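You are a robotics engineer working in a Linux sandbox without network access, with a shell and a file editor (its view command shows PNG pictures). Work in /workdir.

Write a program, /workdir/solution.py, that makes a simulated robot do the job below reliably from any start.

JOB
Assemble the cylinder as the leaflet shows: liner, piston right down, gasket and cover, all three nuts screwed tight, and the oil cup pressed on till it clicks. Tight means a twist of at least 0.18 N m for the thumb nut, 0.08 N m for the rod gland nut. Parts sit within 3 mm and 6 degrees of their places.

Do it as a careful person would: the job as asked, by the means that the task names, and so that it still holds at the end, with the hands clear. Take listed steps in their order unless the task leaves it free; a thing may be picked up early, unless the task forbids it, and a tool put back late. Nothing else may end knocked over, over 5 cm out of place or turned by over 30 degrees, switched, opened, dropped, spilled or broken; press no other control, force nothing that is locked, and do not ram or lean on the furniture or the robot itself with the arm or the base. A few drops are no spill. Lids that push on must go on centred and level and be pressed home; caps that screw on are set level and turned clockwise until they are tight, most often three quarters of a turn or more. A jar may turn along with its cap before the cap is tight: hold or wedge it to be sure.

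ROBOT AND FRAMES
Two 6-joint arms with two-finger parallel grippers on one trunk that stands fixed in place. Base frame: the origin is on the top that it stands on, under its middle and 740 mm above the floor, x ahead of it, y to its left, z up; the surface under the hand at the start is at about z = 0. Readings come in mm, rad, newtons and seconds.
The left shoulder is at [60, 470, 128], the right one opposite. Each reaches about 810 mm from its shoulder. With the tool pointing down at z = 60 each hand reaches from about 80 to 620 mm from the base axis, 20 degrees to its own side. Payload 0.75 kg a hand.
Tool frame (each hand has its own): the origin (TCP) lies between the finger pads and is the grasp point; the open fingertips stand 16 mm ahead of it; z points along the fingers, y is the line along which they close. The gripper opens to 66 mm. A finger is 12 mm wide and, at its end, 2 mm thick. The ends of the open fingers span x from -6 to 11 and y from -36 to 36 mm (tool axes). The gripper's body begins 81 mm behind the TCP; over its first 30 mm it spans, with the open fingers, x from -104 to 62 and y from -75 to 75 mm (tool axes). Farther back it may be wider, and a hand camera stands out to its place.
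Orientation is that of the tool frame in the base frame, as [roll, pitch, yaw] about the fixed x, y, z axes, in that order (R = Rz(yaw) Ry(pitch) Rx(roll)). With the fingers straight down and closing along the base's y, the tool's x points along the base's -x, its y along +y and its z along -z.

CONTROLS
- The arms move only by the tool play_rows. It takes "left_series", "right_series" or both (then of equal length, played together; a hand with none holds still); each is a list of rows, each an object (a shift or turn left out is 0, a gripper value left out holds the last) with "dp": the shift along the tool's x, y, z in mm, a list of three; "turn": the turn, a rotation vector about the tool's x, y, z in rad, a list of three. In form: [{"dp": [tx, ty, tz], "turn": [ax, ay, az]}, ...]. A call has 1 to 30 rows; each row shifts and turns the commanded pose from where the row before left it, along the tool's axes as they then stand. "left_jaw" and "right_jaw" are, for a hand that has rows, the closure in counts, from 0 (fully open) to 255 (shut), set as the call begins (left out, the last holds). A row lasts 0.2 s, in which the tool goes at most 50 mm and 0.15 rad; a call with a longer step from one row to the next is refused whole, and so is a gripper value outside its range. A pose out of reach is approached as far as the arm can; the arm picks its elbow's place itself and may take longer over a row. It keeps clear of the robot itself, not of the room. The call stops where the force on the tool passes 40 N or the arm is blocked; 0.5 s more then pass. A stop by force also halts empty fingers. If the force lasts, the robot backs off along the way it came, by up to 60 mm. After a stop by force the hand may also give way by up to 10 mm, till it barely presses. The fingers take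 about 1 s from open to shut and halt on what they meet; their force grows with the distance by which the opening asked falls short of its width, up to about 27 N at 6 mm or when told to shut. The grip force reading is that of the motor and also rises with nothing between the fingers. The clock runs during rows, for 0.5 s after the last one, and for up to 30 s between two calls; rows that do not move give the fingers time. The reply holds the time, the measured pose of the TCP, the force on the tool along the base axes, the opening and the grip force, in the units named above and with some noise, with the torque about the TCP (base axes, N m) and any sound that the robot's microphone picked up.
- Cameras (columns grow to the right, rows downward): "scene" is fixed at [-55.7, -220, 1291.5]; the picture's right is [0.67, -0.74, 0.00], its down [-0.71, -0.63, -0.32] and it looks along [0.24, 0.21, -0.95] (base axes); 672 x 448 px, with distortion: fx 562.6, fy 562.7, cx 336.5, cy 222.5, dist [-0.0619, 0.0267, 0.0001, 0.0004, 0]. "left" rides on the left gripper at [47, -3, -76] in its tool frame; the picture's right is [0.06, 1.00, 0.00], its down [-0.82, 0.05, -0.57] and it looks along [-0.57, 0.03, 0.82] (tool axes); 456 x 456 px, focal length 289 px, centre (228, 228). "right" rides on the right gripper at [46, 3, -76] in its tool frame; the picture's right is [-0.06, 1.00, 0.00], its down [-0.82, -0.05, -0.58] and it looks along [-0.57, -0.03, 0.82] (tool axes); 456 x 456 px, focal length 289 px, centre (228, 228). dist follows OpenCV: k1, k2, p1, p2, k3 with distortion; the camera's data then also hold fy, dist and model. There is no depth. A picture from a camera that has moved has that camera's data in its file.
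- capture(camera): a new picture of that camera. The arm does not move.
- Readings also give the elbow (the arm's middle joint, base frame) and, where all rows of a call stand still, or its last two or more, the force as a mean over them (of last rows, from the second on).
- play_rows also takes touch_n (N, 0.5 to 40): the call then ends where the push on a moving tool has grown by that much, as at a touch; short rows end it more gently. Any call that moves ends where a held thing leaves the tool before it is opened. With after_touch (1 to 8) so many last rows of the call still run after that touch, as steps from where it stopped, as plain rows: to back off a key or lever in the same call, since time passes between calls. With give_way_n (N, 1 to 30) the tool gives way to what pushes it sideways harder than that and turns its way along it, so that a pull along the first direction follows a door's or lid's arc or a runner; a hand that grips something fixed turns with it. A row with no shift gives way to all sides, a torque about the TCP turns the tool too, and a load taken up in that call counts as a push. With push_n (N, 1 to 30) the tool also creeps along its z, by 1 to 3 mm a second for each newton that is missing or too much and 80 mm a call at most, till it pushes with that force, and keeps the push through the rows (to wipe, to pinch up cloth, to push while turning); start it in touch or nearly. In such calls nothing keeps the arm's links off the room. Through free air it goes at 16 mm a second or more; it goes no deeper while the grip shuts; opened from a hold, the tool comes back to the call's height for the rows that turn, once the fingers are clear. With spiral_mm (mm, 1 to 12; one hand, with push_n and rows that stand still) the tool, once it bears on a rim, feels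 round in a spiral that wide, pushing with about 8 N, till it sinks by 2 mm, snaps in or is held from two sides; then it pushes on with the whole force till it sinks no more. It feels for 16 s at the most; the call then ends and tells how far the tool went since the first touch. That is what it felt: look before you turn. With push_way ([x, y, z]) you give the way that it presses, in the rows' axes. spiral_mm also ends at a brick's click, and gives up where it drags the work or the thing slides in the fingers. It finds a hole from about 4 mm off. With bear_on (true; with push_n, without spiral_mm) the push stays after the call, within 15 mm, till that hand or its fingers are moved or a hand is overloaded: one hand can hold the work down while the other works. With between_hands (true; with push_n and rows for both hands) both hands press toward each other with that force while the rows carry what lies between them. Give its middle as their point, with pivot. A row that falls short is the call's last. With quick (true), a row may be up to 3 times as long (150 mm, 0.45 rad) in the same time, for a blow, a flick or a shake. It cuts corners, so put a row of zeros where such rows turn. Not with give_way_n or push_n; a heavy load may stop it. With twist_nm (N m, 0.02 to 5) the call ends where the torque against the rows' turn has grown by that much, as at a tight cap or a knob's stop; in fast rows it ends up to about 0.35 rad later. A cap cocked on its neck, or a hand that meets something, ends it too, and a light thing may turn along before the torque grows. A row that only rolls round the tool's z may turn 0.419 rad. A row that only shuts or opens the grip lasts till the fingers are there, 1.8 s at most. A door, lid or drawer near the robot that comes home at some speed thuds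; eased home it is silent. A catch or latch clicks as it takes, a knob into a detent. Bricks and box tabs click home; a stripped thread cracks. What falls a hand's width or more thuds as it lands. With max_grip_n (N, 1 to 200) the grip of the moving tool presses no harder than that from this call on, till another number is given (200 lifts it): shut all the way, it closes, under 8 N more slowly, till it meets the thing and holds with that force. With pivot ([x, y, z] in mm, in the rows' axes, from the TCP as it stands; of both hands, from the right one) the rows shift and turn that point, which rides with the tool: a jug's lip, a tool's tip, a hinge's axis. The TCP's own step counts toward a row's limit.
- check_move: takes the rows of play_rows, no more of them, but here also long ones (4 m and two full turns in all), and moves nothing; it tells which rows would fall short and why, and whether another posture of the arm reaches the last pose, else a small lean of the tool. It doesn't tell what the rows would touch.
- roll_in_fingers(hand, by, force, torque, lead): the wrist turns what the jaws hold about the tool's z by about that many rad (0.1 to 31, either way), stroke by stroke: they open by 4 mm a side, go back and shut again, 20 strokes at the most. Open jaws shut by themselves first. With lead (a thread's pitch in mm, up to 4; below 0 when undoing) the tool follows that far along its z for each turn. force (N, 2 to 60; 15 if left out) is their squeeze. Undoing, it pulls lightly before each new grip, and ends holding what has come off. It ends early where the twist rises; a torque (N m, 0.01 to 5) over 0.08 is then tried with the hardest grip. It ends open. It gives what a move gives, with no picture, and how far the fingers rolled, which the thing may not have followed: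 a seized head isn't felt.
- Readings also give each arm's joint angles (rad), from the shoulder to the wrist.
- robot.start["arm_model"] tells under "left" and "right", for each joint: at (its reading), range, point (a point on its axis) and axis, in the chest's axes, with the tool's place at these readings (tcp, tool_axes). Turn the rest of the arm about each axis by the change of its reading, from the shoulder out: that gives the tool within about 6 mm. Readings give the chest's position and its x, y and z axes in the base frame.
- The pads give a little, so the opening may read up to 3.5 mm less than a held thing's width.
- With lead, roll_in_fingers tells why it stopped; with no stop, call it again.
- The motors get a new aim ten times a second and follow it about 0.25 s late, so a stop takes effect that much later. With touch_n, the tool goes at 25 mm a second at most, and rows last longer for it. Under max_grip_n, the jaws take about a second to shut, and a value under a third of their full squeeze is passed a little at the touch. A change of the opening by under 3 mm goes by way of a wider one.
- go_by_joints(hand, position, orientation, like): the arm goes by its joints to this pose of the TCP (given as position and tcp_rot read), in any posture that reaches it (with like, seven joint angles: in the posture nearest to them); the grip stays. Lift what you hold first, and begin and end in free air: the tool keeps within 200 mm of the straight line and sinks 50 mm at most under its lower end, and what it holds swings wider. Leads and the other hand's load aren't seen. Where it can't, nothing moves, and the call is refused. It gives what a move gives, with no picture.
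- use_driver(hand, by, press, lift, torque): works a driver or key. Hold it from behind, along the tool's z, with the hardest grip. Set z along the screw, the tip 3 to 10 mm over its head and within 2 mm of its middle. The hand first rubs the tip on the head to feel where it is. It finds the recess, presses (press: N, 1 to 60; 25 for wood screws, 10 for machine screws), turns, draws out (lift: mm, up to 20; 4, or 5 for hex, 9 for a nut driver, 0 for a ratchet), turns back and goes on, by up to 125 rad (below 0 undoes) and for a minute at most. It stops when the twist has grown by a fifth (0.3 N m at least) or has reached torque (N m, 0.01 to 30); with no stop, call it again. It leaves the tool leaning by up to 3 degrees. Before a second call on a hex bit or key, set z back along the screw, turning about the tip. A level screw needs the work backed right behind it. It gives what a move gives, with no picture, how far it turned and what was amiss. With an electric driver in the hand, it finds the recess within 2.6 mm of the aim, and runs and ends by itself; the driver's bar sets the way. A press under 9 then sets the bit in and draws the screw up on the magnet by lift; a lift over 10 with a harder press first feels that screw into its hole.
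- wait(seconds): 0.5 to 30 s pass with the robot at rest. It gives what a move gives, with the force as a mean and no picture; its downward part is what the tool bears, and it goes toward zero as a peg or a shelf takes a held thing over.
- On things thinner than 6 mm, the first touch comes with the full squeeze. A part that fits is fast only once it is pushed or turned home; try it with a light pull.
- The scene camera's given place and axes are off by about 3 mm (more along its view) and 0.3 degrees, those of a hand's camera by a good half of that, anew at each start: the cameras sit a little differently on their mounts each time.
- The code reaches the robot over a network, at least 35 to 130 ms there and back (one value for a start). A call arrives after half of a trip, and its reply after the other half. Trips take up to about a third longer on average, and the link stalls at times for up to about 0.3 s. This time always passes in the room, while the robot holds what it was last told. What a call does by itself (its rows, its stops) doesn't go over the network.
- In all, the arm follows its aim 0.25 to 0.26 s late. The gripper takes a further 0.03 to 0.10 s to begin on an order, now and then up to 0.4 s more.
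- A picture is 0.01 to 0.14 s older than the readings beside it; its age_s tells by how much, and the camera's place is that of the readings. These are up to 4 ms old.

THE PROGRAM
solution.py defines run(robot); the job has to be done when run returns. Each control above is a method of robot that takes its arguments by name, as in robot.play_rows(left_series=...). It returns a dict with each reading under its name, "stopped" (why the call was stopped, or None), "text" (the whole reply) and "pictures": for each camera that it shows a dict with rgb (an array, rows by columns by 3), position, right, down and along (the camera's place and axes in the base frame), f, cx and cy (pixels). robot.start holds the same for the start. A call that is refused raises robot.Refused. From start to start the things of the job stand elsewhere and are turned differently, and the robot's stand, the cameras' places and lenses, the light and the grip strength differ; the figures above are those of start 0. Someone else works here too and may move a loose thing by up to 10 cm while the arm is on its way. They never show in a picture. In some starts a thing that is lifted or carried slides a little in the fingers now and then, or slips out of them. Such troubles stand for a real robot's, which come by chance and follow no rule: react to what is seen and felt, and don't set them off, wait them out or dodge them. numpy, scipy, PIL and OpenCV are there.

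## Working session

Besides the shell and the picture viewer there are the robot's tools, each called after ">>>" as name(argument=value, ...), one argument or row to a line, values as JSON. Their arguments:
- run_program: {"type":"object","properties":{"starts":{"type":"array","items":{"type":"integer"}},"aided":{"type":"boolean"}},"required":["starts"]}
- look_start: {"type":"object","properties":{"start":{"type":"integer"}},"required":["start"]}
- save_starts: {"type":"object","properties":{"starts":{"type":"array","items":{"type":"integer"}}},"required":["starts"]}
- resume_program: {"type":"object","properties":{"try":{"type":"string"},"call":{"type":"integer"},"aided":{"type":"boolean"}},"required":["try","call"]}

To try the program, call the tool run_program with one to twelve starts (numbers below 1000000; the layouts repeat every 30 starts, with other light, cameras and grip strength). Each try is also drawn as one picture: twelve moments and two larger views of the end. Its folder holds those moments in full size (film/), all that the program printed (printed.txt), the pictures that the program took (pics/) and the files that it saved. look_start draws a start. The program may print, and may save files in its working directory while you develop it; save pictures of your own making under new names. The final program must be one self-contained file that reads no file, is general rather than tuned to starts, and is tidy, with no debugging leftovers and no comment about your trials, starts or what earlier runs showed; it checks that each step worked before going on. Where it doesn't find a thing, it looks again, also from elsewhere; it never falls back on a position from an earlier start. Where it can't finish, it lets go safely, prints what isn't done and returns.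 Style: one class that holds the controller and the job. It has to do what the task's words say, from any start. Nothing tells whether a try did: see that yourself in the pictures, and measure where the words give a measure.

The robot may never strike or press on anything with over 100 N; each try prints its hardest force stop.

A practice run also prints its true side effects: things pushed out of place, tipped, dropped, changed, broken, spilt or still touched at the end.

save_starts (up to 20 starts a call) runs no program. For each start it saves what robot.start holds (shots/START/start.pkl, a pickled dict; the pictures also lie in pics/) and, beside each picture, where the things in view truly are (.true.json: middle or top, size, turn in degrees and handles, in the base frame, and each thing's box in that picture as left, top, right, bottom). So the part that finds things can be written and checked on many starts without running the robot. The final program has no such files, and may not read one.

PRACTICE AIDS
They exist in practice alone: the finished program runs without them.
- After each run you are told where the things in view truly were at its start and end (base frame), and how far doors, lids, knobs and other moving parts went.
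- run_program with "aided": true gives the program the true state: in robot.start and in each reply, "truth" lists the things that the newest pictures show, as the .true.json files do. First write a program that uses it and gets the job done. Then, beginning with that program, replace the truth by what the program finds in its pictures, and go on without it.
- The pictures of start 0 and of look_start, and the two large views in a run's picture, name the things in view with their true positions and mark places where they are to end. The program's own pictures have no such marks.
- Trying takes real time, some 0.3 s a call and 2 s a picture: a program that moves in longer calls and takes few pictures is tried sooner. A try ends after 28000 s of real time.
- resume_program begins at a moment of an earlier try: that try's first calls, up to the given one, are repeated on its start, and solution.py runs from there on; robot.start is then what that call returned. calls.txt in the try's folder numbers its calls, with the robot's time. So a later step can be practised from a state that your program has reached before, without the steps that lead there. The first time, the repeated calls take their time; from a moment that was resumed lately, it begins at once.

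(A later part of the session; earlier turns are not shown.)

>>> run_program(
  starts=[41,43,44,45,17,18,20,26,29,7,36,42],
  aided=true,
)

```text
start 41: the program ran to its end; ended at 1048 s after 793 calls; force stops 0; side effects: none; picture: runs/031_start41/film.png
truly, at the start (base frame, mm): cylinder liner middle [338.0, 82.0, 37.0], turned 35.0 degrees; piston middle [411.0, 108.0, 59.0], turned -110.0 degrees; cover gasket middle [295.0, 215.0, 22.0], turned -90.0 degrees; cylinder cover middle [454.0, 279.0, 22.0], turned 7.0 degrees; thumb nut middle [270.0, -156.0, 22.0], turned 83.0 degrees; thumb nut middle [310.0, -265.0, 22.0], turned 0.0 degrees; rod gland nut middle [361.0, -185.0, 17.0], turned 41.0 degrees; oil cup middle [377.0, -272.0, 25.0], turned -42.0 degrees; cylinder casting middle [335.0, -30.0, 53.0], turned -90.0 degrees; cylinder board middle [350.0, -30.0, 11.0], turned -90.0 degrees; leaflet middle [620.0, -86.0, 133.0], turned -92.0 degrees
truly, at the end (base frame, mm): piston middle [335.0, -30.0, 73.0], turned -122.0 degrees; cylinder cover middle [335.0, -30.0, 93.0], turned -90.0 degrees; thumb nut middle [336.0, 10.0, 100.0], turned 165.0 degrees; thumb nut middle [335.0, -70.0, 100.0], turned 140.0 degrees; rod gland nut middle [335.0, -30.0, 107.0], turned -176.0 degrees; oil cup middle [292.0, -30.0, 73.0], turned -72.0 degrees
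The cylinder is assembled.
#792 1043 DONE oil cup

start 43: the program ran to its end; ended at 1089 s after 827 calls; force stops 0; side effects: none; picture: runs/031_start43/film.png
truly, at the start (base frame, mm): cylinder liner middle [229.0, 72.0, 37.0], turned 3.0 degrees; piston middle [334.0, 73.0, 59.0], turned -138.0 degrees; cover gasket middle [245.0, 215.0, 22.0], turned -90.0 degrees; cylinder cover middle [372.0, 240.0, 22.0], turned -133.0 degrees; thumb nut middle [242.0, -184.0, 22.0], turned 136.0 degrees; thumb nut middle [252.0, -323.0, 22.0], turned -115.0 degrees; rod gland nut middle [366.0, -187.0, 17.0], turned 25.0 degrees; oil cup middle [297.0, -265.0, 25.0], turned 149.0 degrees; cylinder casting middle [285.0, -30.0, 53.0], turned -90.0 degrees; cylinder board middle [300.0, -30.0, 11.0], turned -90.0 degrees; leaflet middle [563.0, -30.0, 133.0], turned -91.0 degrees
truly, at the end (base frame, mm): piston middle [286.0, -31.0, 73.0], turned -160.0 degrees; cover gasket middle [285.0, -31.0, 80.0], turned -91.0 degrees; cylinder cover middle [286.0, -30.0, 93.0], turned -90.0 degrees; thumb nut middle [285.0, 10.0, 100.0], turned -96.0 degrees; thumb nut middle [285.0, -70.0, 100.0], turned 17.0 degrees; rod gland nut middle [286.0, -30.0, 107.0], turned -163.0 degrees; oil cup middle [242.0, -30.0, 73.0], turned 104.0 degrees; cylinder casting middle [285.0, -30.0, 53.0], turned -90.0 degrees
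#61 122 STOPPED stopped in row 7 (left hand): the held thing left the tool; the commanded pose is now the measured one
Setback: the liner is not in the fingers.
#164 250 STOPPED stopped in row 7 (left hand): the held thing left the tool; the commanded pose is now the measured one
Setback: the piston is not in the fingers.
Setback: the gland nut is not where it was.
The cylinder is assembled.
#826 1084 DONE oil cup

start 44: the program ran to its end; ended at 953 s after 720 calls; force stops 0; side effects: none; picture: runs/031_start44/film.png
truly, at the start (base frame, mm): cylinder liner middle [149.0, 165.0, 37.0], turned 177.0 degrees; piston middle [267.0, 207.0, 59.0], turned -144.0 degrees; cover gasket middle [145.0, 315.0, 22.0], turned -90.0 degrees; cylinder cover middle [248.0, 383.0, 22.0], turned -42.0 degrees; thumb nut middle [130.0, -51.0, 22.0], turned 31.0 degrees; thumb nut middle [168.0, -112.0, 22.0], turned -70.0 degrees; rod gland nut middle [297.0, -80.0, 17.0], turned 79.0 degrees; oil cup middle [200.0, -157.0, 25.0], turned 169.0 degrees; leaflet middle [455.0, 115.0, 133.0], turned -96.0 degrees; cylinder casting middle [185.0, 70.0, 53.0], turned -90.0 degrees; cylinder board middle [200.0, 70.0, 11.0], turned -90.0 degrees
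truly, at the end (base frame, mm): piston middle [185.0, 70.0, 73.0], turned -174.0 degrees; cover gasket middle [185.0, 71.0, 80.0], turned -91.0 degrees; cylinder cover middle [185.0, 70.0, 93.0], turned -90.0 degrees; thumb nut middle [185.0, 110.0, 100.0], turned 162.0 degrees; thumb nut middle [185.0, 30.0, 100.0], turned 48.0 degrees; rod gland nut middle [185.0, 70.0, 107.0], turned -101.0 degrees; oil cup middle [142.0, 70.0, 73.0], turned -71.0 degrees; leaflet middle [455.0, 115.0, 133.0], turned -96.0 degrees; cylinder casting middle [185.0, 70.0, 53.0], turned -90.0 degrees; cylinder board middle [200.0, 70.0, 11.0], turned -90.0 degrees
The cylinder is assembled.
#718 945 DONE oil cup

start 45: the program ran to its end; ended at 1034 s after 799 calls; force stops 0; side effects: none; picture: runs/031_start45/film.png
truly, at the start (base frame, mm): cylinder liner middle [190.0, 105.0, 37.0], turned -88.0 degrees; piston middle [388.0, 188.0, 50.0], turned 88.0 degrees; cover gasket middle [195.0, 215.0, 22.0], turned -90.0 degrees; cylinder cover middle [287.0, 183.0, 22.0], turned 84.0 degrees; thumb nut middle [206.0, -134.0, 22.0], turned 13.0 degrees; thumb nut middle [191.0, -292.0, 22.0], turned -50.0 degrees; rod gland nut middle [256.0, -152.0, 17.0], turned -70.0 degrees; oil cup middle [265.0, -203.0, 25.0], turned 83.0 degrees; cylinder casting middle [235.0, -30.0, 53.0], turned -90.0 degrees; cylinder board middle [250.0, -30.0, 11.0], turned -90.0 degrees; leaflet middle [521.0, -25.0, 133.0], turned -91.0 degrees
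truly, at the end (base frame, mm): piston middle [235.0, -29.0, 73.0], turned 56.0 degrees; cover gasket middle [235.0, -29.0, 80.0], turned -90.0 degrees; cylinder cover middle [235.0, -30.0, 93.0], turned 89.0 degrees; thumb nut middle [236.0, 10.0, 100.0], turned 171.0 degrees; thumb nut middle [235.0, -70.0, 100.0], turned 92.0 degrees; rod gland nut middle [235.0, -30.0, 107.0], turned 102.0 degrees; oil cup middle [192.0, -29.0, 73.0], turned 23.0 degrees; cylinder casting middle [235.0, -30.0, 53.0], turned -90.0 degrees
The cylinder is assembled.
#798 1028 DONE oil cup

start 17: the program ran to its end; ended at 952 s after 734 calls; force stops 0; side effects: none; picture: runs/031_start17/film.png
truly, at the start (base frame, mm): cylinder liner middle [151.0, 97.0, 37.0], turned -71.0 degrees; piston middle [336.0, 70.0, 50.0], turned -9.0 degrees; cover gasket middle [145.0, 215.0, 22.0], turned -90.0 degrees; cylinder cover middle [265.0, 288.0, 22.0], turned -113.0 degrees; thumb nut middle [187.0, -164.0, 22.0], turned 28.0 degrees; thumb nut middle [165.0, -276.0, 22.0], turned -21.0 degrees; rod gland nut middle [289.0, -113.0, 17.0], turned 90.0 degrees; oil cup middle [287.0, -249.0, 25.0], turned -46.0 degrees; leaflet middle [471.0, 49.0, 133.0], turned -88.0 degrees; cylinder casting middle [185.0, -30.0, 53.0], turned -90.0 degrees; cylinder board middle [200.0, -30.0, 11.0], turned -90.0 degrees
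truly, at the end (base frame, mm): piston middle [185.0, -30.0, 73.0], turned -23.0 degrees; cover gasket middle [185.0, -30.0, 80.0], turned -90.0 degrees; cylinder cover middle [185.0, -30.0, 93.0], turned -91.0 degrees; thumb nut middle [186.0, 10.0, 100.0], turned 152.0 degrees; thumb nut middle [185.0, -70.0, 100.0], turned 121.0 degrees; rod gland nut middle [185.0, -30.0, 107.0], turned -103.0 degrees; oil cup middle [142.0, -30.0, 73.0], turned 89.0 degrees
Setback: the liner is not where it was.
The cylinder is assembled.
#732 942 DONE oil cup

start 18: the program ran to its end; ended at 985 s after 735 calls; force stops 0; side effects: none; picture: runs/031_start18/film.png
truly, at the start (base frame, mm): cylinder liner middle [225.0, 93.0, 37.0], turned 22.0 degrees; piston middle [330.0, 76.0, 59.0], turned -143.0 degrees; cover gasket middle [195.0, 215.0, 22.0], turned -90.0 degrees; cylinder cover middle [346.0, 275.0, 22.0], turned -170.0 degrees; thumb nut middle [190.0, -165.0, 22.0], turned -90.0 degrees; thumb nut middle [200.0, -273.0, 22.0], turned 69.0 degrees; rod gland nut middle [326.0, -121.0, 17.0], turned -14.0 degrees; oil cup middle [243.0, -230.0, 25.0], turned -113.0 degrees; leaflet middle [489.0, -51.0, 133.0], turned -94.0 degrees; cylinder casting middle [235.0, -30.0, 53.0], turned -90.0 degrees; cylinder board middle [250.0, -30.0, 11.0], turned -90.0 degrees
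truly, at the end (base frame, mm): piston middle [235.0, -30.0, 73.0], turned -152.0 degrees; cover gasket middle [235.0, -30.0, 80.0], turned -90.0 degrees; cylinder cover middle [235.0, -30.0, 93.0], turned 90.0 degrees; thumb nut middle [235.0, 10.0, 100.0], turned 39.0 degrees; thumb nut middle [235.0, -70.0, 100.0], turned -143.0 degrees; rod gland nut middle [235.0, -30.0, 107.0], turned 156.0 degrees; oil cup middle [192.0, -30.0, 73.0], turned -173.0 degrees
Setback: the piston is not in the fingers.
The cylinder is assembled.
#734 980 DONE oil cup

start 20: the program ran to its end; ended at 1013 s after 778 calls; force stops 0; side effects: none; picture: runs/031_start20/film.png
truly, at the start (base frame, mm): cylinder liner middle [172.0, 109.0, 37.0], turned -28.0 degrees; piston middle [290.0, 67.0, 59.0], turned 82.0 degrees; cover gasket middle [145.0, 215.0, 22.0], turned -90.0 degrees; cylinder cover middle [306.0, 198.0, 22.0], turned -50.0 degrees; thumb nut middle [132.0, -202.0, 22.0], turned -75.0 degrees; thumb nut middle [201.0, -240.0, 22.0], turned 13.0 degrees; rod gland nut middle [335.0, -148.0, 8.0], turned 121.0 degrees; oil cup middle [281.0, -246.0, 25.0], turned -114.0 degrees; leaflet middle [475.0, -30.0, 133.0], turned -90.0 degrees; cylinder casting middle [185.0, -30.0, 53.0], turned -90.0 degrees; cylinder board middle [200.0, -30.0, 11.0], turned -90.0 degrees
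truly, at the end (base frame, mm): piston middle [185.0, -30.0, 73.0], turned 68.0 degrees; cover gasket middle [185.0, -31.0, 80.0], turned -90.0 degrees; cylinder cover middle [185.0, -30.0, 93.0], turned -90.0 degrees; thumb nut middle [185.0, 10.0, 100.0], turned 54.0 degrees; thumb nut middle [185.0, -70.0, 100.0], turned 151.0 degrees; rod gland nut middle [185.0, -30.0, 107.0], turned -44.0 degrees; oil cup middle [142.0, -30.0, 73.0], turned -160.0 degrees
#280 349 STOPPED stopped in row 8 (left hand): the held thing left the tool; the commanded pose is now the measured one
Setback: the arm was stopped on its way: stopped in row 8 (left hand): the held thing left the tool; the commanded pose is now the measured one.
The cylinder is assembled.
#777 1007 DONE oil cup

start 26: the program ran to its end; ended at 884 s after 668 calls; force stops 0; side effects: none; picture: runs/031_start26/film.png
truly, at the start (base frame, mm): cylinder liner middle [140.0, 105.0, 37.0], turned -88.0 degrees; piston middle [286.0, 49.0, 59.0], turned -173.0 degrees; cover gasket middle [145.0, 215.0, 22.0], turned -90.0 degrees; cylinder cover middle [281.0, 221.0, 22.0], turned 1.0 degrees; thumb nut middle [117.0, -129.0, 22.0], turned -176.0 degrees; thumb nut middle [153.0, -206.0, 22.0], turned -167.0 degrees; rod gland nut middle [183.0, -153.0, 17.0], turned 33.0 degrees; oil cup middle [193.0, -200.0, 25.0], turned -172.0 degrees; leaflet middle [457.0, -62.0, 133.0], turned -95.0 degrees; cylinder casting middle [185.0, -30.0, 53.0], turned -90.0 degrees; cylinder board middle [200.0, -30.0, 11.0], turned -90.0 degrees
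truly, at the end (base frame, mm): piston middle [185.0, -30.0, 73.0], turned 157.0 degrees; cover gasket middle [184.0, -30.0, 80.0], turned -91.0 degrees; cylinder cover middle [185.0, -30.0, 93.0], turned -91.0 degrees; thumb nut middle [185.0, 10.0, 100.0], turned -68.0 degrees; thumb nut middle [185.0, -70.0, 100.0], turned 6.0 degrees; rod gland nut middle [185.0, -30.0, 107.0], turned 123.0 degrees; oil cup middle [142.0, -30.0, 73.0], turned 127.0 degrees; leaflet middle [457.0, -62.0, 133.0], turned -95.0 degrees
Setback: the liner is not where it was.
The cylinder is assembled.
#667 879 DONE oil cup

start 29: the program ran to its end; ended at 974 s after 743 calls; force stops 0; side effects: none; picture: runs/031_start29/film.png
truly, at the start (base frame, mm): cylinder liner middle [189.0, 116.0, 37.0], turned -122.0 degrees; piston middle [299.0, 122.0, 59.0], turned -81.0 degrees; cover gasket middle [145.0, 215.0, 22.0], turned -90.0 degrees; cylinder cover middle [306.0, 224.0, 22.0], turned 9.0 degrees; thumb nut middle [164.0, -170.0, 22.0], turned 169.0 degrees; thumb nut middle [193.0, -324.0, 22.0], turned 32.0 degrees; rod gland nut middle [275.0, -134.0, 17.0], turned 115.0 degrees; oil cup middle [280.0, -196.0, 25.0], turned -24.0 degrees; leaflet middle [475.0, -30.0, 133.0], turned -90.0 degrees; cylinder casting middle [185.0, -30.0, 53.0], turned -90.0 degrees; cylinder board middle [200.0, -30.0, 11.0], turned -90.0 degrees
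truly, at the end (base frame, mm): piston middle [185.0, -30.0, 73.0], turned -96.0 degrees; cover gasket middle [185.0, -30.0, 80.0], turned -90.0 degrees; cylinder cover middle [185.0, -30.0, 93.0], turned -91.0 degrees; thumb nut middle [185.0, 10.0, 100.0], turned -66.0 degrees; thumb nut middle [185.0, -70.0, 100.0], turned -165.0 degrees; rod gland nut middle [185.0, -30.0, 107.0], turned -72.0 degrees; oil cup middle [142.0, -30.0, 73.0], turned -70.0 degrees
The cylinder is assembled.
#742 969 DONE oil cup

start 7: the program ran to its end; ended at 1041 s after 781 calls; force stops 0; side effects: none; picture: runs/031_start7/film.png
truly, at the start (base frame, mm): cylinder liner middle [158.0, 222.0, 37.0], turned 137.0 degrees; piston middle [288.0, 162.0, 59.0], turned 38.0 degrees; cover gasket middle [145.0, 315.0, 22.0], turned -90.0 degrees; cylinder cover middle [272.0, 335.0, 22.0], turned 63.0 degrees; thumb nut middle [191.0, -77.0, 22.0], turned -115.0 degrees; thumb nut middle [210.0, -206.0, 22.0], turned 157.0 degrees; rod gland nut middle [318.0, -44.0, 13.0], turned 153.0 degrees; oil cup middle [255.0, -161.0, 25.0], turned 6.0 degrees; leaflet middle [458.0, 94.0, 133.0], turned -89.0 degrees
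truly, at the end (base frame, mm): piston middle [185.0, 70.0, 73.0], turned 24.0 degrees; cylinder cover middle [185.0, 70.0, 93.0], turned 89.0 degrees; thumb nut middle [185.0, 110.0, 100.0], turned 16.0 degrees; thumb nut middle [185.0, 30.0, 100.0], turned -56.0 degrees; rod gland nut middle [185.0, 70.0, 107.0], turned 123.0 degrees; oil cup middle [142.0, 70.0, 73.0], turned 125.0 degrees; leaflet middle [458.0, 94.0, 133.0], turned -89.0 degrees; cylinder casting middle [185.0, 70.0, 53.0], turned -90.0 degrees; cylinder board middle [200.0, 70.0, 11.0], turned -90.0 degrees
Setback: the thumb nut is not where it was.
The cylinder is assembled.
#780 1034 DONE oil cup

start 36: the program ran to its end; ended at 933 s after 703 calls; force stops 0; side effects: none; picture: runs/031_start36/film.png
truly, at the start (base frame, mm): cylinder liner middle [279.0, 70.0, 37.0], turned -53.0 degrees; piston middle [424.0, 53.0, 59.0], turned -128.0 degrees; cover gasket middle [295.0, 165.0, 22.0], turned -90.0 degrees; cylinder cover middle [417.0, 216.0, 22.0], turned 176.0 degrees; thumb nut middle [282.0, -225.0, 22.0], turned -49.0 degrees; thumb nut middle [315.0, -329.0, 22.0], turned -140.0 degrees; rod gland nut middle [433.0, -205.0, 17.0], turned -155.0 degrees; oil cup middle [435.0, -332.0, 25.0], turned -50.0 degrees; cylinder casting middle [335.0, -80.0, 53.0], turned -90.0 degrees; cylinder board middle [350.0, -80.0, 11.0], turned -90.0 degrees; leaflet middle [598.0, -64.0, 133.0], turned -96.0 degrees
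truly, at the end (base frame, mm): piston middle [336.0, -81.0, 73.0], turned -144.0 degrees; cover gasket middle [335.0, -80.0, 80.0], turned -90.0 degrees; cylinder cover middle [335.0, -80.0, 93.0], turned 89.0 degrees; thumb nut middle [335.0, -40.0, 100.0], turned 96.0 degrees; thumb nut middle [335.0, -120.0, 100.0], turned 2.0 degrees; rod gland nut middle [335.0, -80.0, 107.0], turned 13.0 degrees; oil cup middle [292.0, -80.0, 73.0], turned -50.0 degrees; cylinder casting middle [335.0, -80.0, 53.0], turned -90.0 degrees; cylinder board middle [350.0, -80.0, 11.0], turned -90.0 degrees
Setback: the liner is not where it was.
The cylinder is assembled.
#702 928 DONE oil cup

start 42: the program ran to its end; ended at 968 s after 677 calls; force stops 0; side effects: none; picture: runs/031_start42/film.png
truly, at the start (base frame, mm): cylinder liner middle [216.0, 113.0, 37.0], turned -89.0 degrees; piston middle [336.0, 90.0, 59.0], turned 21.0 degrees; cover gasket middle [195.0, 265.0, 22.0], turned -90.0 degrees; cylinder cover middle [290.0, 306.0, 22.0], turned -105.0 degrees; thumb nut middle [190.0, -115.0, 22.0], turned -90.0 degrees; thumb nut middle [216.0, -164.0, 22.0], turned 158.0 degrees; rod gland nut middle [296.0, -81.0, 17.0], turned -105.0 degrees; oil cup middle [312.0, -159.0, 25.0], turned -52.0 degrees; leaflet middle [491.0, 121.0, 133.0], turned -86.0 degrees; cylinder casting middle [235.0, 20.0, 53.0], turned -90.0 degrees; cylinder board middle [250.0, 20.0, 11.0], turned -90.0 degrees
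truly, at the end (base frame, mm): piston middle [235.0, 20.0, 73.0], turned 6.0 degrees; cover gasket middle [235.0, 20.0, 80.0], turned -90.0 degrees; cylinder cover middle [235.0, 20.0, 93.0], turned -91.0 degrees; thumb nut middle [235.0, 60.0, 100.0], turned 111.0 degrees; thumb nut middle [235.0, -20.0, 100.0], turned -62.0 degrees; rod gland nut middle [235.0, 20.0, 107.0], turned 36.0 degrees; oil cup middle [192.0, 20.0, 73.0], turned -97.0 degrees; leaflet middle [491.0, 121.0, 133.0], turned -86.0 degrees
Setback: the thumb nut is not where it was.
The cylinder is assembled.
#676 962 DONE oil cup
```

```bash
cd /workdir && ls && wc -l src/*.py core.py && cat build.py && cat sol_wrapper.py && cat lg.sh && cat dl.sh
```

```text
__pycache__
build.py
core.py
data
dev.py
dl.sh
dropper.py
e1.py
e2.py
ed.py
good1.py
lay.py
lg.sh
mont.py
off.py
old
pics
plot.py
runs
shots
sol_wrapper.py
solution.py
src
src_ctx4
src_ctx5
src_ctx6
start0
t1.py
t10.py
t11.py
t12.py
t13.py
t14.py
t15.py
t16.py
t17.py
t18.py
t19.py
t2.py
t20.py
t21.py
t22.py
t23.py
t3.py
t4.py
t5.py
t6.py
t7.py
t8.py
t9.py
tracer.py
v
vw.py
x1.py
x2.py
x3.py
    92 src/a_geometry.py
   193 src/b_shapes.py
   270 src/c_vision.py
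   109 src/d_kinematics.py
    73 src/e_parts.py
   216 src/f_moving.py
   257 src/g_looking.py
   104 src/h_planning.py
   297 src/i_handling.py
  1611 core.py
  3222 total
import glob
open('/workdir/core.py','w').write(''.join(open(f).read() for f in sorted(glob.glob('/workdir/src/*.py'))))
import sys
import os;os.environ['OMP_NUM_THREADS']=os.environ['OPENBLAS_NUM_THREADS']='1'
sys.path.insert(0,'/workdir')
from tracer import run
#!/bin/bash
# short view of a log
grep -E "===|plan|False|Setback|STOPPED|RIG|HEARD|search|slow|weak|recover|Error|sink to (-|[0-9]\.|20)|roll 0.10|find again|inf spin|grip 0\.[0-6]|\['0\.[0-6]" $1/log.txt | cut -c1-${2:-150}
#!/bin/bash
grep -E "DROP|truly|RESULT|plan|Setback|STOPPED|RIG|HEARD|locate|examine|slow|Error|File|sight False|grip 0\.[0-6]|on seat 0\.[7-9]" $1/log.txt | grep -v "Setback: dropped" | sed 's/array//g; s/np.float64//g; s/  */ /g' | cut -c1-${2:-150}
```

```bash
cd /workdir && cat src/a_geometry.py src/b_shapes.py
```

```text
"""Assembles the model engine cylinder: liner, piston, gasket, cover, three nuts and oil cup.

Every thing is found by fitting its outline to the edges in the pictures. The casting and its
board serve as a gauge, against which each arm's readings are corrected as the work goes on.
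Lengths are in mm, angles in rad; a pose is a 4 x 4 matrix, a twist is a shift and a turn.
"""
import itertools
from types import SimpleNamespace as Record

import cv2
import numpy as np
from scipy.sparse.csgraph import dijkstra
from scipy.spatial import ConvexHull
from scipy.spatial.transform import Rotation

X, Y, Z = np.eye(3)
DEG = np.pi / 180


# ---------------------------------------------------------------------------- poses

def unit(v):
    v = np.asarray(v, float)
    return v / np.maximum(np.linalg.norm(v, axis=-1, keepdims=True), 1e-12)


def shift(by):
    by = np.asarray(by, float)
    pose = np.tile(np.eye(4), by.shape[:-1] + (1, 1))
    pose[..., :3, 3] = by
    return pose


def turn(vector):
    vector = np.asarray(vector, float)
    pose = shift(np.zeros_like(vector))
    matrices = Rotation.from_rotvec(vector.reshape(-1, 3)).as_matrix()
    pose[..., :3, :3] = matrices.reshape(vector.shape + (3,))
    return pose


def about(axis, angle):
    return turn(np.multiply.outer(angle, axis))


def along(axis, length):
    return shift(np.multiply.outer(length, axis))


def inverse(pose):
    return np.linalg.inv(pose)


def carry(pose, points):
    """The points (n x 3), given in the pose's frame, in the outer frame."""
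    return np.asarray(points, float) @ np.swapaxes(pose[..., :3, :3], -1, -2) + pose[..., None, :3, 3]


def twist(start, end):
    """The shift and the turn, both in the outer frame's axes, that lead from start to end."""
    relative = end[..., :3, :3] @ np.swapaxes(start[..., :3, :3], -1, -2)
    vector = Rotation.from_matrix(relative.reshape(-1, 3, 3)).as_rotvec()
    return np.concatenate([end[..., :3, 3] - start[..., :3, 3], vector.reshape(relative.shape[:-1])], -1)


def twisted(pose, by):
    moved = turn(by[..., 3:]) @ pose
    moved[..., :3, 3] = pose[:3, 3] + by[..., :3]
    return moved


def swing(start, end):
    """The shortest turn that takes one direction into another."""
    axis = np.cross(start, end)
    if np.linalg.norm(axis) < 1e-9:
        axis = np.cross(start, X if abs(start[0]) < 0.9 else Y)
    return about(unit(axis), np.arccos(np.clip(np.dot(start, end), -1, 1)))


def tilt(pose):
    return np.arccos(np.clip(pose[..., 2, 2], -1, 1))


def stiffness(spreads, pose=np.eye(4)):
    """The information matrix of a twist with these spreads along and about the pose's axes."""
    axes = np.kron(np.eye(2), pose[:3, :3])
    return axes @ np.diag(np.asarray(spreads, float) ** -2) @ axes.T


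DOWN = about(Y, np.pi)


# ---------------------------------------------------------------------------- shapes
# A shape has edge points (place, tangent and the normal of the face that must be in view), round
# flanks whose outline depends on the eye, and convex solids (planes) that hide and obstruct.

def piece(edges=(), flanks=(), corners=None):
    solids = [] if corners is None else [np.unique(ConvexHull(corners).equations.round(5), axis=0)]
    return Record(edges=list(edges), flanks=list(flanks), solids=solids,
                  corners=[] if corners is None else [np.asarray(corners, float)])


def shape(*pieces):
    blocks = [c for p in pieces for c in p.corners]
    return Record(edges=np.vstack([e for p in pieces for e in p.edges] or [np.zeros((0, 9))]),
                  flanks=[f for p in pieces for f in p.flanks],
                  solids=[s for p in pieces for s in p.solids],
                  blocks=blocks, low=np.vstack(blocks).min(0), high=np.vstack(blocks).max(0))


def edge(points, tangents, normal=(0, 0, 0)):
    return np.hstack(np.broadcast_arrays(points, unit(tangents), np.asarray(normal, float)))


def line(start, end, count, normal=(0, 0, 0)):
    return edge(np.linspace(start, end, count + 2)[1:-1], np.subtract(end, start), normal)


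def arc(radius, z, angles, at=(0, 0), normal=(0, 0, 0)):
    out = np.c_[np.cos(angles), np.sin(angles), 0 * angles]
    return edge(radius * out + [*at, z], np.cross(Z, out), normal)


def ring(radius, z, at=(0, 0), normal=(0, 0, 0), count=None):
    count = count or int(np.clip(2.2 * radius, 8, 36))
    return arc(radius, z, np.arange(count) * 2 * np.pi / count, at, normal)


def hole(radius, z, at=(0, 0), facing=1):
    return piece([ring(radius, z, at, facing * Z)])


def shoulder(radius, z, slope):
    """A blunt ring where a taper meets a cylinder, which shows only as part of the outline."""
    inward = -ring(1, 0, count=20)[:, :3]
    return piece([ring(radius, z, normal=inward + rise * Z, count=20) for rise in (0, slope)])


def cone(r0, z0, r1, z1, at=(0, 0), rims=(True, True), flank=None):
    ends = ((r0, z0), (r1, z1))
    count = int((z1 - z0) / 3.5) if flank is None else flank
    corners = np.vstack([arc(r, z, np.arange(16) * np.pi / 8, at)[:, :3] for r, z in ends])
    return piece([ring(r, z, at) for (r, z), shown in zip(ends, rims) if shown],
                 [(r0, z0, r1, z1, np.array(at, float), count)] if count else [], corners)


def box(x0, x1, y0, y1, z0, z1, pitch=8, uprights=0, rims=(True, True)):
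    plan = [(x0, y0), (x1, y0), (x1, y1), (x0, y1)]
    edges = [line((*a, z), (*b, z), int(np.linalg.norm(np.subtract(a, b)) / pitch))
             for a, b in zip(plan, plan[1:] + plan[:1]) for z, shown in zip((z0, z1), rims) if shown]
    edges += [line((*a, z0), (*a, z1), uprights) for a in plan if uprights]
    return piece(edges, corners=[(*a, z) for a in plan for z in (z0, z1)])


def lozenge(z0, z1, rims=(True, True), waist=28.0, ear=12.0, span=40.0):
    """The outline that flange, gasket and cover share, long along y."""
    side = np.arcsin((waist - ear) / span)
    levels = []
    for z in (z0, z1):
        half = [arc(waist, z, np.linspace(-side, side, 6)),
                arc(ear, z, np.linspace(side, np.pi - side, 7), (0, span))]
        half += [line(half[0][-1, :3] * [s, 1, 1], half[1][0, :3] * [s, 1, 1], 7) for s in (1, -1)]
        half = np.vstack(half)
        levels.append(np.vstack([half, half * np.tile([-1, -1, 1], 3)]))
    return piece([level for level, shown in zip(levels, rims) if shown], corners=np.vstack(levels)[:, :3])


STUDS = ((0, 40), (0, -40))
NIPPLE = (-42.8, 0)
BOARD_TOP = 9.0
# The board's frame is that of the casting as it stands at first.
BOARD = shape(box(-95, 125, -320.2, 320.2, -BOARD_TOP, 0, pitch=11, rims=(False, True)))
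WALL = shape(box(400, 900, -900, 900, -100, 900, rims=(False, False)))
GASKET_REST = shape(box(-52, -28, 214, 276, 0, 12))
REST_BLOCKS = shape(box(-52, -28, 214, 222, 0, 12), box(-52, -28, 268, 276, 0, 12))
CASTING = shape(
    box(-57.7, 57.7, -61.6, 61.6, 0, 9.9, pitch=7),
    *[cone(4.95, 9.9, 4.95, 14.9, (x, y), (False, True), 0) for x in (-46, 46) for y in (-50, 50)],
    cone(33, 9.9, 33, 14, flank=0),
    cone(26.8, 14, 26.8, 62.5, rims=(False, False), flank=8),
    lozenge(62.5, 70.1), hole(20.55, 70.1),
    *[cone(2.65, 70.1, 2.65, 87.2, at) for at in STUDS],
    box(-53.2, -15, -21.3, 21.3, 9.9, 47.3, pitch=6, uprights=4),
    cone(3.4, 47.3, 3.4, 56.9, NIPPLE))
POST = shape(cone(48, 0, 48, 70), cone(28, 0, 28, 700))
ARM_BASE = shape(cone(108, 0, 108, 20), cone(60, 0, 60, 110))
# The leaflet's frame lies under the middle of its lower edge; the sheet leans back along x.
LEAFLET = shape(piece([*[line((x, -210.4, z), (x, 210.4, z), 40) for x, z in ((0.5, 5.8), (150.5, 266))],
                       *[line((0.5, y, 5.8), (150.5, y, 266), 30) for y in (-210.4, 210.4)]],
                      corners=[(x, y, z) for y in (-210.4, 210.4) for x, z in ((1, 0), (0.5, 5.8), (150.5, 266), (193, 0))]))

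LINER = shape(cone(18.85, 0, 18.85, 55.5), hole(16.4, 55.5), hole(16.4, 0, facing=-1))
PISTON = shape(cone(14.9, 0, 14.9, 14.2), cone(4, 14.2, 4, 97, rims=(True, False)),
               cone(4, 97, 3, 99.5, rims=(False, True)))
GASKET = shape(lozenge(0, 2), *[hole(r, z, at, facing) for z, facing in ((0, -1), (2, 1))
                                for r, at in ((16, (0, 0)), (3.4, STUDS[0]), (3.4, STUDS[1]))])
COVER = shape(lozenge(0, 6.7), cone(10.8, 6.7, 10.8, 17.05), cone(7.75, 17.05, 7.75, 24.8), hole(4.3, 24.8),
              *[hole(3.35, z, at, facing) for at in STUDS for z, facing in ((0, -1), (6.7, 1))])
THUMB_NUT = shape(cone(7.9, 0, 7.9, 12.2, rims=(True, False)), cone(12.7, 12.2, 12.7, 25, flank=5),
                  hole(3.2, 25), hole(3.2, 0, facing=-1))
GLAND_NUT = shape(cone(12.1, 0, 12.1, 14.9, flank=5), hole(4.3, 14.9), hole(8.2, 0, facing=-1))
OIL_CUP = shape(cone(6.8, 0, 6.8, 8.8, rims=(True, False), flank=4), hole(4.9, 0, facing=-1),
                cone(6.8, 8.8, 9.4, 12.6, rims=(False, False), flank=2), shoulder(9.4, 12.6, 0.68),
                cone(9.4, 12.6, 9.4, 26, rims=(False, False), flank=6),
                cone(9.96, 26, 9.96, 28.8, rims=(False, True)),
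                cone(9.96, 28.8, 3, 31, rims=(False, False)))

# Sections of a finger: depth along the tool's z, its extent in x, and its thickness.
FINGER = np.array([(16, -2.5, 7.4, 1.7), (-20, -14.2, 15.4, 15.7), (-40, -20.7, 21.8, 20.2),
                   (-62, -28, 22, 24)])
FINGERTIP = FINGER[0, 0]
FULL_GAP = 66.0


def finger_edges(gap):
    """The fingers' edges that their own camera sees against the scene."""
    lines = [((-2.5, 0, 16), (-20.7, 5, -40), 30), ((-2.5, 0, 16), (7.4, 0, 16), 8),
             ((7.4, 1.66, 16), (15.4, 15.7, -20), 24)]
    edges = [line((a[0], s * (gap / 2 + a[1]), a[2]), (b[0], s * (gap / 2 + b[1]), b[2]), count)
             for s in (1, -1) for a, b, count in lines]
    return shape(Record(edges=edges, flanks=[], solids=[], corners=[e[:, :3] for e in edges]))


def finger_blocks(gap):
    """The corners of the convex blocks that the fingers and their slides fill."""
    blade = [(x, y, z) for z, far, near, thick in FINGER for x in (far, near) for y in (0, thick)]
    slide = [(x, y, z) for x in (-28, 22.5) for y in (10, 150) for z in (-62, -37)]
    return [(np.array(block) + Y * gap / 2) * [1, s, 1] for block in (blade, slide) for s in (1, -1)]


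def hand_spheres(gap):
    """Spheres (x, y, z, radius) in the tool frame that cover fingers, gripper and cameras."""
    spheres = []
    for z in (16, 11, 5, -2, -10, -20, -32, -46):
        far, near, thick = (np.interp(-z, -FINGER[:, 0], FINGER[:, k]) for k in (1, 2, 3))
        spheres += [(x, s * (gap / 2 + y), z, 0) for s in (1, -1) for y in (0, thick)
                    for x in np.linspace(far, near, 3 if z > 0 else 4)]
    spheres += [(0, s * (gap / 2 + 14), -64, 24) for s in (1, -1)]
    spheres += [(x, y, -92, 17) for x in (-15, 15) for y in (-64, -32, 0, 32, 64)]
    spheres += [(x, y, -104, 22) for x in (-86, -54) for y in (-10, 10)]
    spheres += [(49, 0, -83, 18), (-82, 0, -126, 29), (-45, 0, -135, 35),
                (0, 0, -135, 45), (0, 0, -170, 42), (0, 0, -205, 45)]
    return np.array(spheres, float)


def displaced(form, pose):
    """A shape of one level block, moved to this pose."""
    points, tangents = carry(pose, form.edges[:, :3]), form.edges[:, 3:6] @ pose[:3, :3].T
    return shape(piece([edge(points, tangents)], corners=carry(pose, form.blocks[0])))


def depth_outside(form, pose, points):
    """How far the points lie outside the shape; a lower bound, and below 0 inside."""
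    local = carry(inverse(pose), points)
    return np.maximum(np.maximum(form.low - local, local - form.high).max(1),
                      np.min([(s[:, :3] @ local.T + s[:, 3:]).max(0) for s in form.solids], axis=0))


def hidden(form, points, eye):
    """Which of the points the shape hides from the eye, all in the shape's frame."""
    result = np.zeros(len(points), bool)
    for solid in form.solids:
        room = -0.3 - solid[:, 3] - points @ solid[:, :3].T
        rate = (eye - points) @ solid[:, :3].T
        meets = room / np.where(rate == 0, 1e-12, rate)
        result |= (np.where(rate < 0, meets, 0).max(1).clip(0) < np.where(rate >= 0, meets, 1).min(1).clip(None, 1))
    return result


def outline(form, eye):
    """The points and tangents of the shape's edges that show from the eye."""
    edges = [form.edges]
    for r0, z0, r1, z1, at, count in form.flanks:
        toward, slope = eye[:2] - at, (r1 - r0) / (z1 - z0)
        cosine = (r0 + slope * (eye[2] - z0)) / max(np.hypot(*toward), 1e-6)
        if abs(cosine) < 1:
            for angle in np.arctan2(toward[1], toward[0]) + np.arccos(cosine) * np.array([1, -1]):
                out = np.array([np.cos(angle), np.sin(angle)])
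                edges.append(line((*(at + r0 * out), z0), (*(at + r1 * out), z1), count))
    edges = np.vstack(edges)
    edges = edges[((eye - edges[:, :3]) * edges[:, 6:]).sum(1) >= 0]
    edges = edges[~hidden(form, edges[:, :3], eye)]
    return edges[:, :3], edges[:, 3:6]
```

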